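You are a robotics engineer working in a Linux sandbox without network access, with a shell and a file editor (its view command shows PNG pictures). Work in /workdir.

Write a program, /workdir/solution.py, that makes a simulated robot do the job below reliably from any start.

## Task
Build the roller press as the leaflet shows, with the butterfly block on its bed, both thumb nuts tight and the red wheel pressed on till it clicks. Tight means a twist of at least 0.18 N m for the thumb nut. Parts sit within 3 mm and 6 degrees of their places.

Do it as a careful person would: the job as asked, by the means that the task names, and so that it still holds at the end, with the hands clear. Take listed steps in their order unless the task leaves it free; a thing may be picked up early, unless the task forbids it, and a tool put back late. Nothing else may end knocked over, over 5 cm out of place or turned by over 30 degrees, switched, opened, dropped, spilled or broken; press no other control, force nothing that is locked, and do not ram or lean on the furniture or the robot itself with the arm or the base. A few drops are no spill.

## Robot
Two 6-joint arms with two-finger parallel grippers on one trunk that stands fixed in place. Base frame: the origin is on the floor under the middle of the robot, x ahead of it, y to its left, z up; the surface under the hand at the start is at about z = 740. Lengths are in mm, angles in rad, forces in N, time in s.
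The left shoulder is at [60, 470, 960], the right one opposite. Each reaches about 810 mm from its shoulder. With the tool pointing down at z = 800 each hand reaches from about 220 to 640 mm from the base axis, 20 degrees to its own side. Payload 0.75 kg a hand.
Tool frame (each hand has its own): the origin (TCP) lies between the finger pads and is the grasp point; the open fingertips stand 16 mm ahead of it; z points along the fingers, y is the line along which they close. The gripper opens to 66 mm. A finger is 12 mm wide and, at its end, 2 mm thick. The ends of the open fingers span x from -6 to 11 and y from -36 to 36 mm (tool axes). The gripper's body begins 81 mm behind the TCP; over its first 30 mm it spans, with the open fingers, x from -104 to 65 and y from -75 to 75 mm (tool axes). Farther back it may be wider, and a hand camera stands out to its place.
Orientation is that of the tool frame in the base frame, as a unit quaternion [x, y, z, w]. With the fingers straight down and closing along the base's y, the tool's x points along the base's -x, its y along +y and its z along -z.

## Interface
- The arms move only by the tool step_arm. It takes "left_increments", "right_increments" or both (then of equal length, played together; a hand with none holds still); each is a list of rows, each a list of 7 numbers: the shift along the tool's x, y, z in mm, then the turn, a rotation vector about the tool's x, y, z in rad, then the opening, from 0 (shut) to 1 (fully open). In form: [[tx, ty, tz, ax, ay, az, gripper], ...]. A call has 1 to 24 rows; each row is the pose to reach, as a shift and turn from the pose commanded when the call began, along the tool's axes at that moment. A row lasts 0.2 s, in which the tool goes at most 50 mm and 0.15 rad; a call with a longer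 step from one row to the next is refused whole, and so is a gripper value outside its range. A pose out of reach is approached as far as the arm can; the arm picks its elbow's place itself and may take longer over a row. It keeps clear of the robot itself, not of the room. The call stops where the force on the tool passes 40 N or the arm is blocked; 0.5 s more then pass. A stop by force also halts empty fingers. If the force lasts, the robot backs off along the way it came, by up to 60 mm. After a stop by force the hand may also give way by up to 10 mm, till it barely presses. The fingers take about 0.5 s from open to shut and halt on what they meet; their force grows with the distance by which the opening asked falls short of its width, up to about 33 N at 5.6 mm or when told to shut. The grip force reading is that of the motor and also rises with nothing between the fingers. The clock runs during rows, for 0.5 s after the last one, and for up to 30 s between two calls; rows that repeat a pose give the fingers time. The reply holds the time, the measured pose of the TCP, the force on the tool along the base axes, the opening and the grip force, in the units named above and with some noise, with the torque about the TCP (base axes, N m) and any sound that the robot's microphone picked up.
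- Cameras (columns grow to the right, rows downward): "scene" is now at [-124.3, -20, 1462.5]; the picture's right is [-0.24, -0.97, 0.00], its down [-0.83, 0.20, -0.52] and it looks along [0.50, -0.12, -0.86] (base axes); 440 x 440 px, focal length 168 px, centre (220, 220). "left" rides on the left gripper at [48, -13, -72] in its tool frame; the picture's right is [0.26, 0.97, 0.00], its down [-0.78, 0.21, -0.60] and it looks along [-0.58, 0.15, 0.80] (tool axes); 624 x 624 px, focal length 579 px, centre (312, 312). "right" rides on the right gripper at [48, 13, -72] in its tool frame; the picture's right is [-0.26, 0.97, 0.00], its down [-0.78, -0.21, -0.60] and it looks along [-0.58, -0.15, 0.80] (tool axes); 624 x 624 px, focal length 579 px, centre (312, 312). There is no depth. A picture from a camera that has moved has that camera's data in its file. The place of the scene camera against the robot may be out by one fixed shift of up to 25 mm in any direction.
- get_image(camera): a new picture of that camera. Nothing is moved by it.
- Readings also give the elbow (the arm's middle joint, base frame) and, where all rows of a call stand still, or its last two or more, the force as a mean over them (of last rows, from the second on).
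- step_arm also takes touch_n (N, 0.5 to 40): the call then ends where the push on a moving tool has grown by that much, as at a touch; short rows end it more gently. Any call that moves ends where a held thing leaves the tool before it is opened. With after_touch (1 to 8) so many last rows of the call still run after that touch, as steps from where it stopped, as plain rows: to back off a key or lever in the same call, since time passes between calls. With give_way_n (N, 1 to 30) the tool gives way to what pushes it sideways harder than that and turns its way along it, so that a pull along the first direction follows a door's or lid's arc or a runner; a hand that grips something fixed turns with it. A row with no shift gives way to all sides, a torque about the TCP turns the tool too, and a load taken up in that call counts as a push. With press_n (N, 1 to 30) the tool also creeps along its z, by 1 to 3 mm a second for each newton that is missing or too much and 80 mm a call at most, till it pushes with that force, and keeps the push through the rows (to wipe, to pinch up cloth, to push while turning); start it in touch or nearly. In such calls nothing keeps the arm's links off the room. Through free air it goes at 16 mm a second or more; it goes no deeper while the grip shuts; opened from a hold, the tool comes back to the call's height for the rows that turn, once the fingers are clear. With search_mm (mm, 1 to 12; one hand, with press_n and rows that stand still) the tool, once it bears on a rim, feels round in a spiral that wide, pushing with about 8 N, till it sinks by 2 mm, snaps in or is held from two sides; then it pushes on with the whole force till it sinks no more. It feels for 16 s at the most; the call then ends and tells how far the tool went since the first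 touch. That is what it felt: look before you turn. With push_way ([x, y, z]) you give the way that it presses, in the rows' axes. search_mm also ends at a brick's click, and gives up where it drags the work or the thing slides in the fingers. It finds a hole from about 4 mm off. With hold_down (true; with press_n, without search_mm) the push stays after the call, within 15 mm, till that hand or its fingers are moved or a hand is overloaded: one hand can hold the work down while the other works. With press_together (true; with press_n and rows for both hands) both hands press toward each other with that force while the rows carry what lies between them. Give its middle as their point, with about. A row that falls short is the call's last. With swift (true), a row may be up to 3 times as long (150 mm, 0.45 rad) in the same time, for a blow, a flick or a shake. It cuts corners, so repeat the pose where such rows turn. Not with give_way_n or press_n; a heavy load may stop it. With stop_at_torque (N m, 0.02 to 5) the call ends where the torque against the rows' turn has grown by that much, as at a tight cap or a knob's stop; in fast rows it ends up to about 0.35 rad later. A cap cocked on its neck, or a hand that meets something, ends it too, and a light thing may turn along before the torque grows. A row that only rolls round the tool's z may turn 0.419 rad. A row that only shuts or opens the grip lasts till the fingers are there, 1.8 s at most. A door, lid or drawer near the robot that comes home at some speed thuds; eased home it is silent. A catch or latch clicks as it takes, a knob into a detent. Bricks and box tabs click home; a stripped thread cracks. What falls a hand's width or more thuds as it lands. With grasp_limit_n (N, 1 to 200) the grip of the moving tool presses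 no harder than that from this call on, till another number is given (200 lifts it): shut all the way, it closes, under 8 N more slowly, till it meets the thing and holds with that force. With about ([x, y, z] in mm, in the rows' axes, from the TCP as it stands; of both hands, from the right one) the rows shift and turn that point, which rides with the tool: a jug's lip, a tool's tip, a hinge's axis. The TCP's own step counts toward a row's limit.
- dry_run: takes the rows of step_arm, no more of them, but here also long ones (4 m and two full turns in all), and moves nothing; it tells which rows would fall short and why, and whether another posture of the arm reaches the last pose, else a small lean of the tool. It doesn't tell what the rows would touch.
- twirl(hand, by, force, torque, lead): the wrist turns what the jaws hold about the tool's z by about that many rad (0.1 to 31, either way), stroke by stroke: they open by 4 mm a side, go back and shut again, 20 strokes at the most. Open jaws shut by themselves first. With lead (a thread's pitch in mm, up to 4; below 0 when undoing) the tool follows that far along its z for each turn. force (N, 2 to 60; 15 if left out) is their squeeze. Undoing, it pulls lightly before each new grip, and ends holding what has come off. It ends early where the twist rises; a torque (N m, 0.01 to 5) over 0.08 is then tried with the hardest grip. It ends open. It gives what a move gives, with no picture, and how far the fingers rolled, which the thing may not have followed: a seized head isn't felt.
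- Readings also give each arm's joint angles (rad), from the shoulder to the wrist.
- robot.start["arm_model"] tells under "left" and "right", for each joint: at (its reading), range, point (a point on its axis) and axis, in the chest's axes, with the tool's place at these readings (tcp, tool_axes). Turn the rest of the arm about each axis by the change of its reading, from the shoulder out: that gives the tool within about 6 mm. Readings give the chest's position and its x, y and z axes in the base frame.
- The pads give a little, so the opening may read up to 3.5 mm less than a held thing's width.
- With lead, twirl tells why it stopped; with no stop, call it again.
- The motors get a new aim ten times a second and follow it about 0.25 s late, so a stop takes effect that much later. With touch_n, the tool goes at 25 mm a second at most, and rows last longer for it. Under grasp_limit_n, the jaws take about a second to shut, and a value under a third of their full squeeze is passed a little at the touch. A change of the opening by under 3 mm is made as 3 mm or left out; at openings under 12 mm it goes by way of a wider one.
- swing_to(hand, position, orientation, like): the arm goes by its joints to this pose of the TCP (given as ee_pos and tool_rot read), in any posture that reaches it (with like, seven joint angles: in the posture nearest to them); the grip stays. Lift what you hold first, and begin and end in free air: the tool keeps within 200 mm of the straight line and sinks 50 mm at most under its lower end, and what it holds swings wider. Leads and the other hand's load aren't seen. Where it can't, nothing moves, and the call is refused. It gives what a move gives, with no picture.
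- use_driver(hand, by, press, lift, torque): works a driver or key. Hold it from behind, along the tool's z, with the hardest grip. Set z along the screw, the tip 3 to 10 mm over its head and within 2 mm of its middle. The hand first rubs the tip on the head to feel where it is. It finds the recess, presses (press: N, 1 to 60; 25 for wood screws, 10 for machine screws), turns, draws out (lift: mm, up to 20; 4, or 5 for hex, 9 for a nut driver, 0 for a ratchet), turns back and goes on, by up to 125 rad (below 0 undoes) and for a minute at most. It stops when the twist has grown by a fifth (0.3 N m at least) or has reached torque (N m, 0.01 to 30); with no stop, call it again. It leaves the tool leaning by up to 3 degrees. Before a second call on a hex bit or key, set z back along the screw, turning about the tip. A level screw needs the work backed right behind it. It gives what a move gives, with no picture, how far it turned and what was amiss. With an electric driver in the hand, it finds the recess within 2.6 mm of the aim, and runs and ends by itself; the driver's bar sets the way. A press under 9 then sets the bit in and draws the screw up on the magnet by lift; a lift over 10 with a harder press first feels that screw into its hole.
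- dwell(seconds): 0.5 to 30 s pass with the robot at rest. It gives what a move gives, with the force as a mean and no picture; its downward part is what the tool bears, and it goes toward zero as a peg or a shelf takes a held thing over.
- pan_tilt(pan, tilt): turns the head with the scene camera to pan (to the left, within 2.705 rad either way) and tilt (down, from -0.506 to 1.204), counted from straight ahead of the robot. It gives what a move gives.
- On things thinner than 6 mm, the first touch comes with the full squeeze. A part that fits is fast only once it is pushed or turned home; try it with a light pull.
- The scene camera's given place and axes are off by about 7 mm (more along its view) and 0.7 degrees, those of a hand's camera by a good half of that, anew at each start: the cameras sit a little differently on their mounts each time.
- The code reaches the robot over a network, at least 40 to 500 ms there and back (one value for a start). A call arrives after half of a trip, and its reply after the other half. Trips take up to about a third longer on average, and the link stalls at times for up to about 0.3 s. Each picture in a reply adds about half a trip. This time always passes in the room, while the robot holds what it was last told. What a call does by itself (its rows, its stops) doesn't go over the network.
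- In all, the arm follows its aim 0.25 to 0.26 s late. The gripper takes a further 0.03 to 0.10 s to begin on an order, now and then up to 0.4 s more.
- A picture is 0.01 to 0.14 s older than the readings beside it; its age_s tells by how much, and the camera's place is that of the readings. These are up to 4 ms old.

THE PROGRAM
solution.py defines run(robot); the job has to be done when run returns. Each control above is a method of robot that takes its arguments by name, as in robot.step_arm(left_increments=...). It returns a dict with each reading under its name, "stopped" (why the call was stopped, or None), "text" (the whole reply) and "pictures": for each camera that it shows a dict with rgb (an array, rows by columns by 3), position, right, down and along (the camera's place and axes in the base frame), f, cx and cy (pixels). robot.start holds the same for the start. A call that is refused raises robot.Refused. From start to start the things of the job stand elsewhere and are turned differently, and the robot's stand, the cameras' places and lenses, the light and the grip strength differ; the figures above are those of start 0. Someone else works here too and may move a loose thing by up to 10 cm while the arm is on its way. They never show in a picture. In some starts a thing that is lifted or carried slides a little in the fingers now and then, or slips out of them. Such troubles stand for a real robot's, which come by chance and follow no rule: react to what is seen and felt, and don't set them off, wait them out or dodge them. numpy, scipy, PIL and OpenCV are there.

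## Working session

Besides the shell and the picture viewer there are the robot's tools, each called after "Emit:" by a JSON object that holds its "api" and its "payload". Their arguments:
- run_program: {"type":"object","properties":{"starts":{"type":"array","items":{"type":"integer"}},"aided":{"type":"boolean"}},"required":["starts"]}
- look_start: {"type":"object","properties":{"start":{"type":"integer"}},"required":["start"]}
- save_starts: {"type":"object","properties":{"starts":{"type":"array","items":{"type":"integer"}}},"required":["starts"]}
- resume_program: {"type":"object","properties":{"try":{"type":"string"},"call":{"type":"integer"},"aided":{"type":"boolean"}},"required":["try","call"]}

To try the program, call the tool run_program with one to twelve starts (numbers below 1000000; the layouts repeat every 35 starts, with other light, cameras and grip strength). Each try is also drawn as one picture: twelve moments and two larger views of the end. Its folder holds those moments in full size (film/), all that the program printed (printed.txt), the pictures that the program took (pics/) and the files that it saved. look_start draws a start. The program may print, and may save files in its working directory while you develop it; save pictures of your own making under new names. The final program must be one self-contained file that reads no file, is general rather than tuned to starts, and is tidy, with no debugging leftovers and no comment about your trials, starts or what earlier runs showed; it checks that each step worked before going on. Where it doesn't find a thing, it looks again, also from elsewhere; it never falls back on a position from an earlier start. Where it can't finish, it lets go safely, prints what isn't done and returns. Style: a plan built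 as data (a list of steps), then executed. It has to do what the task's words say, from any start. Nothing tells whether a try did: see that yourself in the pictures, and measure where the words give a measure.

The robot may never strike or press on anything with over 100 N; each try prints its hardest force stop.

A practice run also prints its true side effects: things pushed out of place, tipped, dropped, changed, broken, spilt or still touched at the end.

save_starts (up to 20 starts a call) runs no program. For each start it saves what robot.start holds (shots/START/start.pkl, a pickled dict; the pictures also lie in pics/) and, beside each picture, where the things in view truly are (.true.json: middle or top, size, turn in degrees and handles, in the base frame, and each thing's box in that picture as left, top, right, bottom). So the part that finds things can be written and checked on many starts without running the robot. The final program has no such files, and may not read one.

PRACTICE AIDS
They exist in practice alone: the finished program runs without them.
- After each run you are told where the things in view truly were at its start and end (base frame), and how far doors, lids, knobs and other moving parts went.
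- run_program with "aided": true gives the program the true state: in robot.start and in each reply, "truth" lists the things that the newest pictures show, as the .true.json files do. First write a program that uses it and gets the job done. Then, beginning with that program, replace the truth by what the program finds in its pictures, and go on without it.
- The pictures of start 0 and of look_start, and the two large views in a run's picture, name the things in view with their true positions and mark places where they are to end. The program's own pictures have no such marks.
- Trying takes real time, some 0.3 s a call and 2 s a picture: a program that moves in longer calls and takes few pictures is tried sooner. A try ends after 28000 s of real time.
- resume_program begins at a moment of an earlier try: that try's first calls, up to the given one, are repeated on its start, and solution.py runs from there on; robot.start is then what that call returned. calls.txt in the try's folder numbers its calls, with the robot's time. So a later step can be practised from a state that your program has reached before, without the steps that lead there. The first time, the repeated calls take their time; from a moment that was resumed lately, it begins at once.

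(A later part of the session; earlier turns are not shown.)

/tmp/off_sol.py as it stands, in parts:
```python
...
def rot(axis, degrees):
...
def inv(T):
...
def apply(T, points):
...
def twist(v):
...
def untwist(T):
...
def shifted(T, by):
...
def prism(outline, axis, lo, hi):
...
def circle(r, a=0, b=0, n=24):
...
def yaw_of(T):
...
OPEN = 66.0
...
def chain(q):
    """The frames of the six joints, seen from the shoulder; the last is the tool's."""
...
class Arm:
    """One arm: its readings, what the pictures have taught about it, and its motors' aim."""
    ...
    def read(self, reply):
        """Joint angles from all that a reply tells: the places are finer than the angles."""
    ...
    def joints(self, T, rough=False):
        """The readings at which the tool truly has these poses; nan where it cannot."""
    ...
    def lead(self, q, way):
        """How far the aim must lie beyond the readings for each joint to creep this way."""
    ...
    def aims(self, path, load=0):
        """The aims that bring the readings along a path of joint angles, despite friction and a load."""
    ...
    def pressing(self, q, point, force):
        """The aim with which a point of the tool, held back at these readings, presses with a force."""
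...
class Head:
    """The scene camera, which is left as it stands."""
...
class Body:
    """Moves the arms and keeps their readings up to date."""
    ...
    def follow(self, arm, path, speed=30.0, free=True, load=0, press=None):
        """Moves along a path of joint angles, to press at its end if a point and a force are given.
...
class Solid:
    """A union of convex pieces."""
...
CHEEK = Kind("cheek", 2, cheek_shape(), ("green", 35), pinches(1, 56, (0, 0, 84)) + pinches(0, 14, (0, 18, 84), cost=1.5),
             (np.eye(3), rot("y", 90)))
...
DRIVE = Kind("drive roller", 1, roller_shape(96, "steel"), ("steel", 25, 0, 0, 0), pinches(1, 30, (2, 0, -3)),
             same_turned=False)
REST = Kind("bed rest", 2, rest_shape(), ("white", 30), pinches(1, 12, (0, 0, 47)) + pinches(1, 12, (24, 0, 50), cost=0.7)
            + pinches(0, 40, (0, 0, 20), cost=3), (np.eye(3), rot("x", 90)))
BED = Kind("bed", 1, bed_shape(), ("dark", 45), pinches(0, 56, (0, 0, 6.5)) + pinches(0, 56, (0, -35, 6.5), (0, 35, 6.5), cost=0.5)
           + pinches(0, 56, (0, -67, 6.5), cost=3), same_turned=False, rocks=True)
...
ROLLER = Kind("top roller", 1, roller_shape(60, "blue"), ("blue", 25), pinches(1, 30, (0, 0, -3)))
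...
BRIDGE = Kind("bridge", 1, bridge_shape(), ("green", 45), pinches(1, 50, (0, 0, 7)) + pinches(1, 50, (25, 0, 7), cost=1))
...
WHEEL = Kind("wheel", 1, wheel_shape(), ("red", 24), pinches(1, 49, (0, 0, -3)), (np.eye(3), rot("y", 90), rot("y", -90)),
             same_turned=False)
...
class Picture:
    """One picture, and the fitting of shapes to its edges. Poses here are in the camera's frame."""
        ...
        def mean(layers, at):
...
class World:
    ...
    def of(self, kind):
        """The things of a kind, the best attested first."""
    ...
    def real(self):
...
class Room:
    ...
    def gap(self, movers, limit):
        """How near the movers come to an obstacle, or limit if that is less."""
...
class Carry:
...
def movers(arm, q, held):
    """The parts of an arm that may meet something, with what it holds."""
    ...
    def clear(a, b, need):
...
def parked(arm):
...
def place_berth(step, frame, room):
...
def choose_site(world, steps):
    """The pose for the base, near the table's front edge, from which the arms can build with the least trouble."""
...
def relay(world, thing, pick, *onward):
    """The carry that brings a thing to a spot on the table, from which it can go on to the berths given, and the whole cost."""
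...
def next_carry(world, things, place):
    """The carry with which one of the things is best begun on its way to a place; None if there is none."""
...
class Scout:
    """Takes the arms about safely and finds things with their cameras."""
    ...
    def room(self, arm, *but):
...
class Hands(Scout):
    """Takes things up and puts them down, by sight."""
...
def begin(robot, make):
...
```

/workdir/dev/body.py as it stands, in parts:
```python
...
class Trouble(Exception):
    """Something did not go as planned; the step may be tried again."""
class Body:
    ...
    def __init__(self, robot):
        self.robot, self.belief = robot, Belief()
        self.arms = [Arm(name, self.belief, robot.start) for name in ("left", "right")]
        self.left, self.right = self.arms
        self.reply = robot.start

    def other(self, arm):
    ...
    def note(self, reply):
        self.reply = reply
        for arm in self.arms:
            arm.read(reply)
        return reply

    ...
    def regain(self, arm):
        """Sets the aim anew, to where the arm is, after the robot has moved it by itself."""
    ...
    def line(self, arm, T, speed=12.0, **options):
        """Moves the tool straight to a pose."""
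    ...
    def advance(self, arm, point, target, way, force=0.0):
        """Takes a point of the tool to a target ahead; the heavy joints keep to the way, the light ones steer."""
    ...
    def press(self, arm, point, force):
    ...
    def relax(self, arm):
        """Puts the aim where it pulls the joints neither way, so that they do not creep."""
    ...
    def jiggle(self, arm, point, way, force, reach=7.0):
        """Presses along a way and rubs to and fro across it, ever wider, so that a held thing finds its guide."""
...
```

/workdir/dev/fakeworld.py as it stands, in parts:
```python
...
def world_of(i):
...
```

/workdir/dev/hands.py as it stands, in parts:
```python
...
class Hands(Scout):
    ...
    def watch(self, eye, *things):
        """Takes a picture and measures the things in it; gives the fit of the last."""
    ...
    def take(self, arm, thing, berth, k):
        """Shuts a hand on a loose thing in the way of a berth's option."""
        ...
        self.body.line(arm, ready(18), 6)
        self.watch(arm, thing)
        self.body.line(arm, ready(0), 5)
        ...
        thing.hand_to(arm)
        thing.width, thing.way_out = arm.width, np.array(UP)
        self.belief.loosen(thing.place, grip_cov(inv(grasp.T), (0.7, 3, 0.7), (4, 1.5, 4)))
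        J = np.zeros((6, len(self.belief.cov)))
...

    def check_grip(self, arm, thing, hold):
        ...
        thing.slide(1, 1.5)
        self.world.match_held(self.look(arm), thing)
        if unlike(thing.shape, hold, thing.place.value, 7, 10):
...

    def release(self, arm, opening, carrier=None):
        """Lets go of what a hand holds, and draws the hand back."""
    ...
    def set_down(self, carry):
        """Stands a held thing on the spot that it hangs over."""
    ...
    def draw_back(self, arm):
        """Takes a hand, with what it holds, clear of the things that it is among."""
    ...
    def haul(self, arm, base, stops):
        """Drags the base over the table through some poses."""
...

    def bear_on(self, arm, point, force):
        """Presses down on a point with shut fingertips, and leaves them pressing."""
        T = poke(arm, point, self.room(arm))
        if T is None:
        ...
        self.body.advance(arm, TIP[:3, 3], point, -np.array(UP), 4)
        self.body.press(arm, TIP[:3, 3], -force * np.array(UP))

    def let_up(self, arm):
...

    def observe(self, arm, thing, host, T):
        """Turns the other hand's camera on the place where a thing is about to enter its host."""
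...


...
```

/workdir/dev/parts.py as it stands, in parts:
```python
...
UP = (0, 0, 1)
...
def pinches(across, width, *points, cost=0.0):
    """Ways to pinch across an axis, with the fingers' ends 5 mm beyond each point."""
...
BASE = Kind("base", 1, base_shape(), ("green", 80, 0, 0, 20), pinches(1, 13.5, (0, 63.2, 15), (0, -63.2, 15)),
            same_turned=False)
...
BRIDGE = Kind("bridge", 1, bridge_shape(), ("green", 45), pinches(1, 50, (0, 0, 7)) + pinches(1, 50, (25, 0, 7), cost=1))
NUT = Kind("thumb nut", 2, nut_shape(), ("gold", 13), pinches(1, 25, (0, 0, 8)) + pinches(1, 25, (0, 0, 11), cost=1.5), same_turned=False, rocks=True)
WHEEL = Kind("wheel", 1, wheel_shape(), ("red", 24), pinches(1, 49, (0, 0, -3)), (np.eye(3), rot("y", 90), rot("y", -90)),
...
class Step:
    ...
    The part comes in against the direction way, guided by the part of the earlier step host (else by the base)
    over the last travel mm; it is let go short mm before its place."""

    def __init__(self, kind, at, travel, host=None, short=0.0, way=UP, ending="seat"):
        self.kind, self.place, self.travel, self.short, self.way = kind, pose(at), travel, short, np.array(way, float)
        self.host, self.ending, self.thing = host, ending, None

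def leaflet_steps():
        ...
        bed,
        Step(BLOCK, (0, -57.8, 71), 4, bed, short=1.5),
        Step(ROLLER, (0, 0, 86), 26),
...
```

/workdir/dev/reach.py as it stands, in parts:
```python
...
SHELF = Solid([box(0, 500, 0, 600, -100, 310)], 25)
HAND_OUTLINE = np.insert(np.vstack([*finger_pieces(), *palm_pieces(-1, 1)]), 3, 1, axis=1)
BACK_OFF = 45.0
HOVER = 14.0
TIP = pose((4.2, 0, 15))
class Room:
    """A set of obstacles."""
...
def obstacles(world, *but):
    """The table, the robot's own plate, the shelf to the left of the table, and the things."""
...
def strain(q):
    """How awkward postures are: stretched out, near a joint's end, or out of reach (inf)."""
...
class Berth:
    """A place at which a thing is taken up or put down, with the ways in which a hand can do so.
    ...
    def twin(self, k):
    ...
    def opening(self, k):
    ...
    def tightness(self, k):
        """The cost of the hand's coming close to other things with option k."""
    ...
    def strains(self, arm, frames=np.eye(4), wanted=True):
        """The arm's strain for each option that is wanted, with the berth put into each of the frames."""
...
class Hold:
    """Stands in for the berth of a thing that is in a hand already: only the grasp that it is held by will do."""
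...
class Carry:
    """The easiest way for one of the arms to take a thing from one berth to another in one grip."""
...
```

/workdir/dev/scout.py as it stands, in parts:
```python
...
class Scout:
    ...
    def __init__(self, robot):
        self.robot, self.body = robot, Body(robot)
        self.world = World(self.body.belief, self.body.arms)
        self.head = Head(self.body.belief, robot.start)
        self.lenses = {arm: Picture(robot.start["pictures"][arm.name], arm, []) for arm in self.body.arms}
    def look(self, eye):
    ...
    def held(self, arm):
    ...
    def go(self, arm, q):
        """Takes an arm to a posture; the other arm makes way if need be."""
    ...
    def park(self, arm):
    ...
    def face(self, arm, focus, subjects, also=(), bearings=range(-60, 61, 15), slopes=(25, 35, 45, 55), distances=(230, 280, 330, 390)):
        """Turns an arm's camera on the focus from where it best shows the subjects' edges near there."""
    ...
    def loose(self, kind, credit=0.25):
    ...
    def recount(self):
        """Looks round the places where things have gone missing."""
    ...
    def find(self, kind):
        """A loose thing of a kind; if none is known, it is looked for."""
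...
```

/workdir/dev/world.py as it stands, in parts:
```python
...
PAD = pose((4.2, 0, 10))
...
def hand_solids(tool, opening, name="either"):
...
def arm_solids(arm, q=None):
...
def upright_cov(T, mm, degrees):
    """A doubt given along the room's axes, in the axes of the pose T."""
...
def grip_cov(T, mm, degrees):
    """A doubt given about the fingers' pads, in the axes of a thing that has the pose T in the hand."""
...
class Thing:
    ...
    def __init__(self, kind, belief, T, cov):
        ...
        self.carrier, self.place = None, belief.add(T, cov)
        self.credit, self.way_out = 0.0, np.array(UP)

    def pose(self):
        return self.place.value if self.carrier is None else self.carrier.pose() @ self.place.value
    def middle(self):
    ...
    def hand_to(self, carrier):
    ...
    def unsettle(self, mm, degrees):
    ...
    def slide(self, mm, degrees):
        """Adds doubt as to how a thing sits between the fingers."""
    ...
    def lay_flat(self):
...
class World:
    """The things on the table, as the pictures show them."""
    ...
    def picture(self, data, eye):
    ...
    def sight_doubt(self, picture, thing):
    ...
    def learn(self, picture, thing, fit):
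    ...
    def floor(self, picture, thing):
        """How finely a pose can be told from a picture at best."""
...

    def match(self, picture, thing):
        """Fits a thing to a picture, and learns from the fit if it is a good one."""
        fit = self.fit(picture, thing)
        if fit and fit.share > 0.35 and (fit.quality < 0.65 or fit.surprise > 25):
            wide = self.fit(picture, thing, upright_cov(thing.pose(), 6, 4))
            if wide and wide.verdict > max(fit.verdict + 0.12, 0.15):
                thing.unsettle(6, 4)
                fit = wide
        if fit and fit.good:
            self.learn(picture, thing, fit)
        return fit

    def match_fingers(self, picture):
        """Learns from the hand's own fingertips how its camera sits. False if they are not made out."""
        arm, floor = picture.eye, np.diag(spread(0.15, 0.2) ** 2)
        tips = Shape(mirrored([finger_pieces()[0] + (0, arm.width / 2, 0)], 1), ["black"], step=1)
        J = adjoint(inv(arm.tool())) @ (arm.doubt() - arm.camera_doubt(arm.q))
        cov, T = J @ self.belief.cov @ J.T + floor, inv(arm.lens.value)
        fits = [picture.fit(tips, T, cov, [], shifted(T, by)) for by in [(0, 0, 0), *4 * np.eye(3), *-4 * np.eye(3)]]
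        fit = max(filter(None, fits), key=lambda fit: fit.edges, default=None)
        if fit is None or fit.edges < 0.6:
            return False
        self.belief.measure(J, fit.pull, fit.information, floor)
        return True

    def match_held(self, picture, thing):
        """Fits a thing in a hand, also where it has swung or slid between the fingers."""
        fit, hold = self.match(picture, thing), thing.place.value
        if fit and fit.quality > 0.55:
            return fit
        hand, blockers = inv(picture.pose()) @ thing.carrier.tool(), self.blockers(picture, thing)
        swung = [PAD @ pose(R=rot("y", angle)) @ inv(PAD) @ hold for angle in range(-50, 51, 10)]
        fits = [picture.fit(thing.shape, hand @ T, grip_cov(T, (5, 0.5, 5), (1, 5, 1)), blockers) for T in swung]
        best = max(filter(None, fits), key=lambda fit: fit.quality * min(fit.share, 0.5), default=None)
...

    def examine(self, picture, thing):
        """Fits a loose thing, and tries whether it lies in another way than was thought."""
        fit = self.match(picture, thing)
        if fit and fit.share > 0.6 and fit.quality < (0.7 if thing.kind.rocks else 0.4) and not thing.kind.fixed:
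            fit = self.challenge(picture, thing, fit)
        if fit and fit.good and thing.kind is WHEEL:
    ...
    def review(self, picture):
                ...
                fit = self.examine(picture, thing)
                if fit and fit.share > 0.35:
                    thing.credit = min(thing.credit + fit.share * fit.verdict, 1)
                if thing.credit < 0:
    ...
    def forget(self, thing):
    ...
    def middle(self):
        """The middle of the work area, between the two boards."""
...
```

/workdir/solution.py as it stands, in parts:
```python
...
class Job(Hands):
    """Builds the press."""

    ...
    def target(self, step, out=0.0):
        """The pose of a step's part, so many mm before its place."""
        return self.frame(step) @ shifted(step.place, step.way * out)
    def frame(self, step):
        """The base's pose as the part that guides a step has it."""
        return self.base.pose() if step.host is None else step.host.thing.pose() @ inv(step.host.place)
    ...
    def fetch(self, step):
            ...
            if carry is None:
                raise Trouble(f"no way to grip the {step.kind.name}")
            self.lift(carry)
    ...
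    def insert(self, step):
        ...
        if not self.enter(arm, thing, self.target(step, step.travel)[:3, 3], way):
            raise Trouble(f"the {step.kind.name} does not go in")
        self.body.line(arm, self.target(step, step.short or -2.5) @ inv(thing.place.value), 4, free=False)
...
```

View /tmp/a.png

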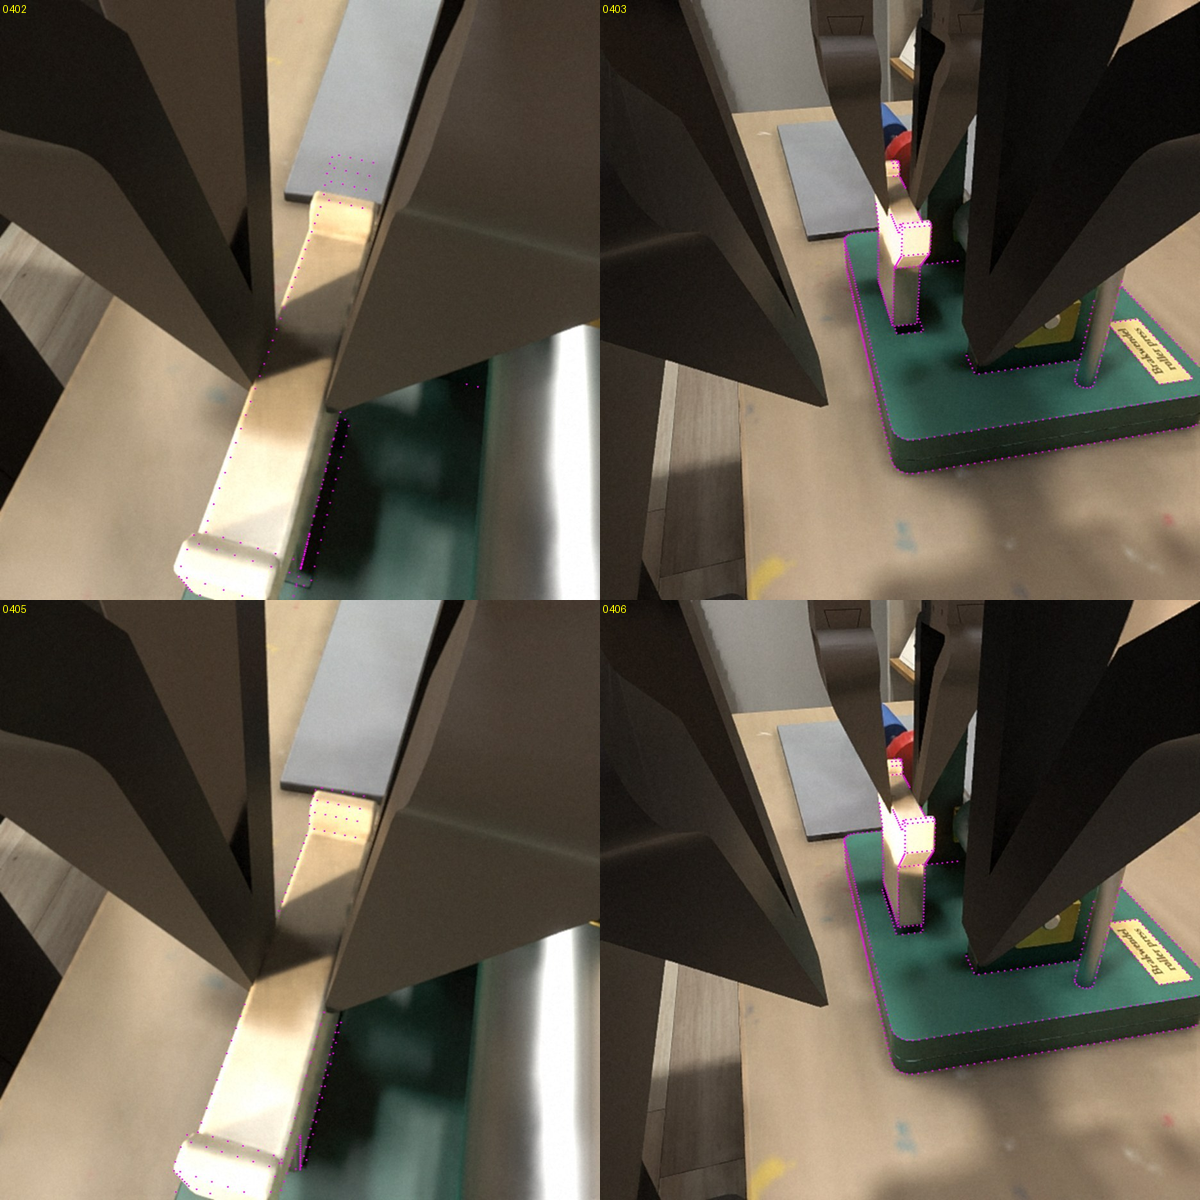

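```bash
cd /workdir/dev; python3 - <<'E'
import re
def sub(path, old, new):
    t=open(path).read(); assert t.count(old)==1,(path,old,t.count(old)); open(path,'w').write(t.replace(old,new))
t=open('world.py').read()
a=t.index('    def match(self, picture, thing):'); b=t.index('    def match_fingers')
t=t[:a]+'''    def match(self, picture, thing):
        """Fits a thing to a picture, also where it has shifted, and learns from the fit if it is a good one."""
        fit = self.fit(picture, thing)
        if fit and fit.share > 0.3 and (fit.quality < 0.65 or fit.surprise > 25):
            fit = (self.fit_slid if thing.carrier in self.arms else self.fit_shoved)(picture, thing, fit) or fit
        if fit and fit.good:
            self.learn(picture, thing, fit)
        return fit

    def fit_shoved(self, picture, thing, fit):
        """A clearly better fit, if there is one, of a thing that may have been shoved a little."""
        wide = self.fit(picture, thing, upright_cov(thing.pose(), 6, 4))
        if wide is None or wide.verdict < max(fit.verdict + 0.12, 0.15):
            return None
        thing.unsettle(6, 4)
        return wide

    def fit_slid(self, picture, thing, fit):
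        """A clearly better fit, if there is one, of a thing that may have swung or slid between the fingers."""
        tool, hold, blockers = thing.carrier.tool(), thing.place.value, self.blockers(picture, thing)
        hand, cov = inv(picture.pose()) @ tool, self.sight_doubt(picture, thing)[1] + self.floor(picture, thing)
        guesses = [shifted(hold, -by * tool[2, :3] * (1, 0, 1)) for by in (0, 5, 10, 15)]
        guesses += [PAD @ pose(R=rot("y", angle)) @ inv(PAD) @ hold for angle in (-40, -25, -12, 12, 25, 40)]
        fits = [picture.fit(thing.shape, hand @ T, cov + grip_cov(T, (3, 0.3, 3), (0.5, 5, 0.5)), blockers) for T in guesses]
        best = max(filter(None, fits), key=lambda fit: fit.quality * min(fit.share, 0.5), default=None)
        if best is None or best.quality < max(0.4, fit.verdict + 0.46):
            return None
        change = untwist(inv(hand @ PAD) @ best.T @ inv(hold) @ PAD) * (1, 0, 1, 0, 1, 0)
        thing.place.value = PAD @ twist(change) @ inv(PAD) @ hold
        thing.slide(2, 3)
        return self.fit(picture, thing)

'''+t[b:]
a=t.index('    def match_held'); b=t.index('    def examine')
t=t[:a]+t[b:]
open('world.py','w').write(t)
sub('world.py','''        self.credit, self.way_out = 0.0, np.array(UP)
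''','''        self.credit, self.way_out = 0.0, np.array(UP)
        self.width = self.opening = OPEN
''')
sub('world.py','''        if fit and fit.share > 0.6 and fit.quality < (0.7 if thing.kind.rocks else 0.4) and not thing.kind.fixed:
            fit''','''        doubtful = fit and fit.share > 0.6 and fit.quality < (0.7 if thing.kind.rocks else 0.4)
        if doubtful and thing.credit <= 1 and not thing.kind.fixed:
            fit''')
sub('world.py','''                if fit and fit.share > 0.35:
                    thing.credit''','''                if fit and fit.share > 0.35 and thing.credit <= 1:
                    thing.credit''')
sub('scout.py','''        self.world = World(self.body.belief, self.body.arms)
        self.head = Head(self.body.belief, robot.start)''','''        self.belief = self.body.belief
        self.world, self.head = World(self.belief, self.body.arms), Head(self.belief, robot.start)''')
sub('hands.py','self.world.match_held(self.look(arm), thing)','self.watch(arm, thing)')
t=open('hands.py').read()
a=t.index('    def observe')
t=t[:a]+'''    def observe(self, arm, thing, host, poses):
        """Turns the other hand's camera on a held thing at the first of its poses to come, clear of them all."""
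        also = [(SWEEP, T @ inv(thing.place.value)) for T in poses if thing.kind is NUT] + arm_solids(arm)
        also += [solid for T in poses for solid in hand_solids(T @ inv(thing.place.value), OPEN, arm.name)]
        focus = apply(poses[0], thing.shape.middle * (1, 1, 0))
        return self.face(self.body.other(arm), focus, [(thing.shape, poses[0]), (host.shape, host.pose())], also)


def turn_between(shape, A, B):
    """The angle in degrees between two poses of a shape."""
    if shape.spin is not None:
        return np.degrees(np.arccos(min(A[:3, shape.spin] @ B[:3, shape.spin], 1)))
    return np.degrees(np.linalg.norm(untwist(inv(A) @ B)[3:]))


def unlike(shape, A, B, mm, degrees):
    """Whether two poses of a shape differ by more than so much."""
    return np.linalg.norm(apply(A, shape.middle) - apply(B, shape.middle)) > mm or turn_between(shape, A, B) > degrees
'''
open('hands.py','w').write(t)
sub('hands.py','''    def bear_on(self, arm, point, force):
        """Presses down on a point with shut fingertips, and leaves them pressing."""''','''    def bear_on(self, arm, point):
        """Sets shut fingertips down on a point."""''')
sub('hands.py','''        self.body.press(arm, TIP[:3, 3], -force * np.array(UP))
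''','')
sub('reach.py','''HAND_OUTLINE =''','''SWEEP = Solid([prism(circle(115, n=12), 2, -160, -75)], 25)
HAND_OUTLINE =''')
sub('parts.py','pinches(1, 25, (0, 0, 8)) + pinches(1, 25, (0, 0, 11), cost=1.5)','pinches(1, 25, (0, 0, 9.5)) + pinches(1, 25, (0, 0, 12), cost=1.5)')
sub('parts.py','''    over the last travel mm; it is let go short mm before its place."""

    def __init__(self, kind, at, travel, host=None, short=0.0, way=UP, ending="seat"):
        self.kind, self.place, self.travel, self.short, self.way = kind, pose(at), travel, short, np.array(way, float)
        self.host, self.ending, self.thing = host, ending, None''','''    over the last travel mm, and pushed with force N; it is let go short mm before its place."""

    def __init__(self, kind, at, travel, host=None, short=0.0, way=UP, force=3.0, ending="seat"):
        self.kind, self.place, self.travel, self.short, self.way = kind, pose(at), travel, short, np.array(way, float)
        self.host, self.force, self.ending, self.thing = host, force, ending, None''')
sub('parts.py','4, bed, short=1.5)','4, bed, short=1, force=0)')
sub('body.py','''        self.reply = robot.start
''','''        self.reply, self.clicks = robot.start, 0
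''')
sub('body.py','''        self.reply = reply
''','''        self.reply = reply
        self.clicks += "click" in reply["text"]
''')
t=open('body.py').read()
t+='''
    def twirl(self, arm, by, lead, torque):
        """Screws on what a hand is round, and ends open; gives the robot's account of it."""
        text = self.note(self.robot.twirl(hand=arm.name, by=by, lead=lead, torque=torque))["text"]
        arm.opening = min(arm.width, OPEN)
        self.regain(arm)
        return text
'''
open('body.py','w').write(t)
E
cat > job.py <<'E'
from hands import *

PITCH = 1.25
TIGHT = 0.3


class Job(Hands):
    """Builds the press."""

    def __init__(self, robot):
        super().__init__(robot)
        self.steps, self.base, self.site, self.eyes = leaflet_steps(), None, None, []

    def site_base(self):
        """Brings the base to where both arms reach all over it."""
        for _ in range(3):
            self.recount()
            self.base = self.find(BASE)
            self.base.lay_flat()
            if self.site is None:
                self.site = choose_site(self.world, self.steps)
            if not unlike(BASE.shape, self.site, self.base.pose(), 22, 12):
                break
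            self.drag_base()
        self.base.credit = 2

    def drag_base(self):
        base, site, lane = self.base, self.site, self.world.middle()[1] + 16
        here = base.pose()
        turn = (yaw_of(site) - yaw_of(here) + 180) % 360 - 180
        marks = [(*here[:2, 3], 0), (here[0, 3], lane, 0), (site[0, 3] + 25, lane, turn), (*site[:2, 3], turn)]
        marks = np.array(marks if unlike(BASE.shape, site, here, 40, 25) else marks[::3])
        run = np.r_[0, np.cumsum(np.linalg.norm(np.diff(marks, axis=0) * (1, 1, 1.5), axis=1))]
        marks = np.array([np.interp(np.linspace(0, run[-1], int(run[-1] / 14) + 2), run, column) for column in marks.T]).T
        stops = np.array([pose((x, y, here[2, 3]), rot("z", yaw_of(here) + a)) for x, y, a in marks])
        berth = Berth(BASE, here, UP, 0, Room(obstacles(self.world, base)), 6)
        choices = []
        for arm in self.body.arms:
            q = arm.joints(stops[:, None] @ inv(here) @ berth.tools)
            goes = np.cumprod((strain(q) < 5) & (abs(np.diff(q, axis=0, prepend=q[:1])).max(2) < 0.6), axis=0)
            costs = berth.strains(arm) + [grasp.cost for grasp, _ in berth.options] + 20 * (1 - goes.mean(0))
            costs += [berth.tightness(k) if cost < np.inf else 0 for k, cost in enumerate(costs)]
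            choices.append((costs.min(), arm, costs.argmin(), goes[:, costs.argmin()].sum()))
        cost, arm, k, count = min(choices, key=lambda choice: choice[0])
        if cost == np.inf:
            raise Trouble("no way to grip the base")
        self.take(arm, base, berth, k)
        self.haul(arm, base, stops[1:count])
        self.release_base(arm)

    def release_base(self, arm):
        base = self.base
        self.release(arm, base.opening)
        base.unsettle((6, 6, 0), (0, 0, 6))
        base.lay_flat()
        for eye in (arm, self.body.other(arm)):
            self.face(eye, base.middle(), [(base.shape, base.pose())], slopes=(40, 50, 60), distances=(300, 360))
            self.watch(eye, base)

    def host(self, step):
        return self.base if step.host is None else step.host.thing

    def frame(self, step):
        """The base's pose as the part that guides a step has it."""
        return self.base.pose() if step.host is None else step.host.thing.pose() @ inv(step.host.place)

    def target(self, step, out=0.0):
        """The pose of a step's part, so many mm before its place."""
        return self.frame(step) @ shifted(step.place, step.way * out)

    def inward(self, step):
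        return -self.frame(step)[:3, :3] @ step.way

    def offset(self, step):
        """How far a step's part is from its place: along its way and across it in mm, and in degrees."""
        T, goal = step.thing.pose(), self.target(step)
        at = (inv(goal) @ T)[:3, 3]
        return at @ step.way, np.linalg.norm(np.cross(at, step.way)), turn_between(step.kind.shape, goal, T)

    def measure(self, step):
        """Looks at a step's part and its guide with the cameras that are turned on them; gives the part's fits."""
        return [self.watch(eye, *dict.fromkeys([self.base, self.host(step)]), step.thing) for eye in self.eyes]

    def remeasure(self, step):
        """Measures anew after a touch, which may have shifted things."""
        self.base.unsettle((0.4, 0.4, 0), (0, 0, 0.2))
        if step.host is not None:
            step.host.thing.unsettle(0.7, 0.5)
        step.thing.unsettle(0.7, 0.7)
        return self.measure(step)

    def bring(self, step, out, **options):
        thing = step.thing
        self.body.line(thing.carrier, self.target(step, out) @ inv(thing.place.value), 4, **options)

    def fit(self, step):
        """Carries out a step of the leaflet, or goes on with it."""
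        if step.thing in self.world.things and step.thing.carrier is self.base:
            self.regrip(step)
        else:
            self.fetch(step)
            self.insert(step)
        getattr(self, step.ending)(step)
        self.check(step)

    def fetch(self, step):
        """Brings a part to the start of its way in, by way of a spot on the table if one grip will not do."""
        self.recount()
        if step.thing not in self.world.things:
            step.thing = None
            self.find(step.kind)
        for _ in range(4):
            things = [step.thing] if step.thing else self.loose(step.kind)
            place = place_berth(step, self.frame(step), Room(obstacles(self.world, step.thing)))
            carry = next_carry(self.world, things, place)
            if carry is None:
                break
            step.thing = carry.thing
            self.carry(carry)
            if carry.place is place:
                return
            self.set_down(carry)
        raise Trouble(f"no way to grip the {step.kind.name}")

    def regrip(self, step):
        """Takes hold again of a part that is on its guide, but not home."""
        thing = step.thing
        berth = Berth(step.kind, thing.pose(), -self.inward(step), 0, Room(obstacles(self.world, thing)), 7)
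        carry = Carry(thing, berth, berth, self.body.arms)
        if carry.cost == np.inf:
            raise Trouble(f"no way to grip the {step.kind.name}")
        self.take(carry.arm, thing, berth, carry.taking)
        thing.turn(inv(berth.twin(carry.taking)))
        self.attend(step)

    def attend(self, step):
        """Turns both cameras on a part in the hand and its guide."""
        arm, poses = step.thing.carrier, [self.target(step, out) for out in (step.travel + 4, step.short)]
        seen = self.observe(arm, step.thing, self.host(step), poses)
        self.eyes = [self.body.other(arm)] * seen + [arm]
        step.thing.way_out = -self.inward(step)
        self.measure(step)

    def insert(self, step):
        """Lines a part up over its guide and feels it in."""
        self.attend(step)
        for _ in range(6):
            for out in (7, 5, 3.5):
                self.bring(step, step.travel + out)
                self.measure(step)
                along, across, turn = self.offset(step)
                if across < 2 and turn < 0.8 and along < step.travel + 9:
                    break
            if self.enter(step):
                return
            self.body.relax(step.thing.carrier)
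            self.bring(step, step.travel + HOVER, free=False)
            self.remeasure(step)
        raise Trouble(f"the {step.kind.name} does not go in")

    def enter(self, step):
        """Pushes a part lightly into its guide's mouth, and rubs it about there if it does not go in."""
        arm, foot, way = step.thing.carrier, step.thing.place.value[:3, 3], self.inward(step)
        mouth = self.target(step, step.travel - 0.5 if step.force else step.short)
        self.body.advance(arm, foot, mouth[:3, 3], way, step.force)
        for _ in range(2 if step.force else 0):
            if self.entered(step):
                return True
            self.body.jiggle(arm, foot, way, step.force)
        return self.entered(step)

    def entered(self, step):
        self.remeasure(step)
        along, across, _ = self.offset(step)
        depth = step.travel - along
        return depth > min(2.5, step.travel / 3) and across < 3.5 or step.ending != "seat" and depth > 0 and across < 0.8

    def seat(self, step):
        """Lowers a part along its guide till it sits, and lets go."""
        thing, way = step.thing, self.inward(step)
        arm, foot = thing.carrier, thing.place.value[:3, 3]
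        self.bring(step, step.short, free=False, press=None if step.short else (foot, 4 * way))
        for _ in range(2 if step.force else 0):
            if self.offset(step)[0] > step.short + 3:
                self.body.jiggle(arm, foot, way, 6, reach=4)
        self.let_go(step)
        thing.place.value = shifted(thing.place.value, -step.way * min(self.offset(step)[0], step.short + 3))

    def let_go(self, step):
        thing = step.thing
        thing.credit = 2
        self.release(thing.carrier, thing.opening, self.base)

    def screw(self, step):
        """Runs a nut down its rod and tightens it."""
        nut, arm = step.thing, step.thing.carrier
        self.body.relax(arm)
        nut.credit = 2
        nut.hand_to(self.base)
        for by in (6, 12, 12, 12, 12, 12):
            before = arm.tool()
            text = self.body.twirl(arm, by, PITCH, TIGHT)
            nut.place.value = shifted(nut.place.value, -step.way * min(by / (2 * np.pi) * PITCH, max(self.offset(step)[0], 0)))
            nut.unsettle(1, 1)
            self.remeasure(step)
            if "twist" in text and self.offset(step)[0] < 1.5:
                break
        self.release(arm, arm.opening)

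    def press_on(self, step):
        """Pushes the wheel on till it clicks, while the other hand holds the press down."""
        wheel, way = step.thing, self.inward(step)
        arm, hub = wheel.carrier, wheel.place.value[:3, 3]
        other, clicks = self.body.other(arm), self.body.clicks
        self.bear_on(other, apply(self.base.pose(), BRACE))
        self.body.press(other, TIP[:3, 3], -20 * np.array(UP))
        for force in range(8, 37, 4):
            self.body.press(arm, hub, force * way)
            if self.body.clicks > clicks:
                break
        self.body.relax(arm)
        self.let_up(other)
        self.attend(step)
        self.remeasure(step)
        self.let_go(step)

    def check(self, step):
        """Makes sure by sight that a part sits in its place."""
        thing = step.thing
        thing.unsettle(1, 1)
        fits = [fit for fit in self.remeasure(step) if fit and fit.share > 0.25]
        if fits and max(fit.quality for fit in fits) < 0.3:
            self.world.forget(thing)
            raise Trouble(f"the {step.kind.name} is not in its place")
        along, across, turn = self.offset(step)
        if abs(along) > 2 + step.short / 4 or across > 2.4 or turn > 4:
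            if step.ending == "seat" or across > 2.4:
                thing.hand_to(None)
            raise Trouble(f"the {step.kind.name} does not sit right")

    def recover(self):
        """Brings the hands into a state from which any step can begin."""
        for arm in self.body.arms:
            self.body.relax(arm)
            for thing in self.held(arm):
                if thing is self.base:
                    self.release_base(arm)
                elif arm.width < thing.width - 6:
                    self.world.forget(thing)
            if not self.held(arm) and arm.opening < OPEN:
                self.release(arm, min(arm.width + 7, OPEN))
        for arm in self.body.arms:
            self.draw_back(arm)

    def persist(self, action, tries=8):
        """Does something, if need be several times over. False if it does not come off."""
        for attempt in range(tries):
            try:
                if attempt:
                    self.recover()
                action()
                return True
            except (Trouble, self.robot.Refused) as trouble:
                print(f"Trying again: {trouble}")
        return False

    def stand_clear(self):
        """Puts down whatever is in a hand, and takes the arms away."""
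        for arm in self.body.arms:
            for thing in self.held(arm):
                carry = relay(self.world, thing, Hold(thing))[1]
                if carry is None:
                    raise Trouble(f"no spot for the {thing.kind.name}")
                self.carry(carry)
                self.set_down(carry)
        if not all([self.park(arm) for arm in self.body.arms]):
            raise Trouble("no clear path away from the press")


BRACE = (-20, 0, 118)
E
cat > main.py <<'E'
from job import *


def run(robot):
    job = Job(robot)
    plan = [("find the base", job.get_bearings), ("find the parts", job.survey), ("bring the base within reach", job.site_base)]
    plan += [(f"fit the {step.kind.name}", functools.partial(job.fit, step)) for step in job.steps]
    while plan and job.persist(plan[0][1]):
        plan.pop(0)
    job.persist(job.recover, 2)
    job.persist(job.stand_clear, 3)
    print("Not done: " + "; ".join(name for name, _ in plan) if plan else "The press is built.")
E
python3 - <<'E'
t=open('/workdir/dev/hands.py').read()
old='        thing.width, thing.way_out = arm.width, np.array(UP)\n'
assert old in t
t=t.replace(old,'        thing.width, thing.opening, thing.way_out = arm.width, berth.opening(k), np.array(UP)\n')
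open('/workdir/dev/hands.py','w').write(t)
E
cat dv.py; grep -rhi -m2 "sound\|thud\|click" ../runs/*/log.txt ../runs/*/printed.txt | sort | uniq -c | head; ls ../runs/021_start1/pics | sed -n '60,64p'
```

```text
import os;os.environ["OPENBLAS_NUM_THREADS"]="1"
import sys,pickle,glob,time,json
sys.path.insert(0,'/workdir/dev')
from world import *
from body import *
from PIL import Image
cv2.setNumThreads(1)
np.set_printoptions(precision=2,suppress=True,linewidth=190)
def draw(pic,items,scale=2,crop=None,gamma=1):
    im=cv2.resize((255*(pic.rgb/255.)**gamma).astype(np.uint8),None,fx=scale,fy=scale,interpolation=cv2.INTER_CUBIC)
    for sh,T in items:
        u=pic.edge_lines(sh,T,[(s,t,.15) for s,t in items if t is not T],2000)[0]
        for p in (u+.5)*scale-.5: cv2.circle(im,tuple((p*16).astype(int)),7*scale,(255,0,255),-1,cv2.LINE_AA,4)
    if crop is not None:
        sh,T=items[0];u=pic.pixels(apply(T,sh.corners));a=np.maximum(u.min(0)-crop,0)*scale;b=(u.max(0)+crop)*scale
        im=im[int(a[1]):int(b[1]),int(a[0]):int(b[0])]
    return im if pic.eye.name=='scene' else im[::-1,::-1]
def tile(ims,out='/tmp/a.png',cols=3,size=624,labels=None):
    W=np.zeros(((len(ims)+cols-1)//cols*size,cols*size,3),np.uint8)
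    for i,m in enumerate(ims):
        if m.size==0: continue
        s=size/max(m.shape[:2]);m=cv2.resize(np.ascontiguousarray(m),None,fx=s,fy=s,interpolation=cv2.INTER_AREA if s<1 else cv2.INTER_CUBIC)[:size,:size]
        if labels: cv2.putText(m,str(labels[i]),(3,14),0,.5,(255,255,0),1,cv2.LINE_AA)
        W[i//cols*size:i//cols*size+m.shape[0],i%cols*size:i%cols*size+m.shape[1]]=m
    Image.fromarray(W).save(out)
def fake(start):
    class R: pass
    R.start=start;return Body(R)
NAMES={'press base':BASE,'slotted cheek':CHEEK,'brass bearing':BEARING,'drive roller':DRIVE,'bed rest':REST,'press bed':BED,'butterfly printing block':BLOCK,'top roller':ROLLER,'pressure block':PRESSER,'press bridge':BRIDGE,'thumb nut':NUT,'wheel':WHEEL}
def kind_of(name):
    for k,v in NAMES.items():
        if k in name: return v
def merge_truth(lists):
    out=[]
    for L in lists:
        for t in L or []:
            if kind_of(t['name']) and not any(o['name']==t['name'] and np.linalg.norm(np.subtract(o['centre'],t['centre']))<3 for o in out): out.append(t)
    return out
392_left.png
395_left.json
395_left.png
403_left.json
403_left.png
```

```bash
cd /workdir/dev; cat > flow.py <<'E'
"""Flow test with a perfect kinematic robot and no vision:  python3 flow.py layouts..."""
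from fakeworld import *
from job import *
import job as J, hands as H, traceback
class F: quality=.8;share=.8;good=True;surprise=0
World.match=World.examine=lambda s,p,t:F
Scout.look=lambda s,e:None
Arm.pressing=lambda s,q,p,f:q+s.lead(q,s.way)
Arm.learn=lambda *a:None
Body.regain=lambda *a:None
Body.jiggle=lambda *a,**k:None
Body.twirl=lambda s,a,*r:(setattr(a,'opening',33),setattr(a,'width',33),'twist')[2]
Job.entered=lambda s,st:True
Arm.lag=lambda s:np.zeros(6)
LOG=[]
def send(self,aims):
    for a,rows in aims.items():
        P=chain(np.array([a.aim,*rows]))[-1]
        d=np.array([untwist(inv(x)@y) for x,y in zip(P,P[1:])])
        assert np.linalg.norm(d[:,:3],axis=1).max()<50 and np.linalg.norm(d[:,3:],axis=1).max()<.15,'row too long'
        S.clock+=.2*len(rows)+.8*(1+len(rows)//24)
        a.aim=rows[-1];q=a.aim
        for _ in range(3): q=a.aim-a.lead(q,a.way)
        a.q=q
        if a.opening==0 and a.width>0 and not S.held(a):
            a.width=getattr(a,'want',0);a.want=0
        elif a.opening>0: a.width=a.opening
        f=traceback.extract_stack()
        names=[x.name for x in f]
        if 'travel' not in names and not S.held(a) and 'bear_on' not in names and 'take' not in names and 'grip' not in names and 'relax' not in names and 'press' not in names:
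            g=S.room(a).gap(movers(a,a.q,[]),2)
            if g<.5: LOG.append(f'!{names[-4]}{g:.1f}')
Body.send=send
tk=Hands.take
def take(s,a,t,b,k):
    a.want=b.options[k][0].width;LOG.append(f'{a.name[0]}{b.options[k][0].lean}');tk(s,a,t,b,k)
Hands.take=take
at=Job.attend
def attend(s,st):
    at(s,st);LOG.append(f'q{st.thing.carrier.q[2]:.2f}'+('' if len(s.eyes)>1 else '-BLIND'))
Job.attend=attend
for i in map(int,sys.argv[1:]):
    t0=time.time();B,W=world_of(i)
    class R:
        start=B.robot.start
        class Refused(Exception): pass
    S=Job(R);S.body,S.world,S.belief,S.clock=B,W,B.belief,0
    S.lenses={a:Picture(R.start['pictures'][a.name],a,[]) for a in B.arms}
    W.of(BASE)[0].place.value[2,3]=742
    for a in B.arms: B.follow(a,[parked(a)])
    W.stands=[apply(t.pose(),t.shape.corners) for t in W.real() if t.kind in (CHEEK,REST,DRIVE,ROLLER,WHEEL,BED,BRIDGE)]
    LOG.clear();ok=S.persist(S.site_base,2)
    for st in S.steps:
        LOG.append('|'+st.kind.name[:2])
        if not (ok:=ok and S.persist(lambda:S.fit(st),2)): break
    S.persist(S.stand_clear,1)
    print(i,ok,' '.join(LOG),f'{S.clock:.0f}s cpu{time.time()-t0:.0f}',flush=True)
E
python3 flow.py 1 0 2>&1 | tail -30
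```

```text
Trying again: the wheel does not sit right
Trying again: the wheel does not sit right
1 False r0 |ch l0 q1.17 |ch l-20 q0.97 |be l20 q0.79 |be l20 q0.52 |dr l0 q0.82 |be l0 q1.05 |be l-10 q0.89 |be r10 q1.00 |bu r-20 q0.73 |to l-10 q1.04 |pr r-10 q0.95 |pr r10 q1.67 |br r0 q1.31 |th r0 q0.96 |th r0 q1.59 |wh l-10 q1.71 q2.11 l-20 q1.85 q2.11 928s cpu28
Trying again: the wheel does not sit right
Trying again: the wheel does not sit right
0 False r10 |ch l-30 q0.97 |ch l30 q0.97 |be l0 r20 q0.86 |be l-40 q1.00 |dr l0 q1.32 |be l-20 q1.20 |be l-50 r20 q1.60 |be r20 q1.43 |bu r0 q1.26 |to l-30 q0.78 |pr r-10 q0.93 |pr r10 q1.60 |br r0 q1.27 |th r0 q0.78 |th r0 q1.63 |wh l-10 q1.03 q2.11 l-20 q1.12 q2.11 1039s cpu32
```

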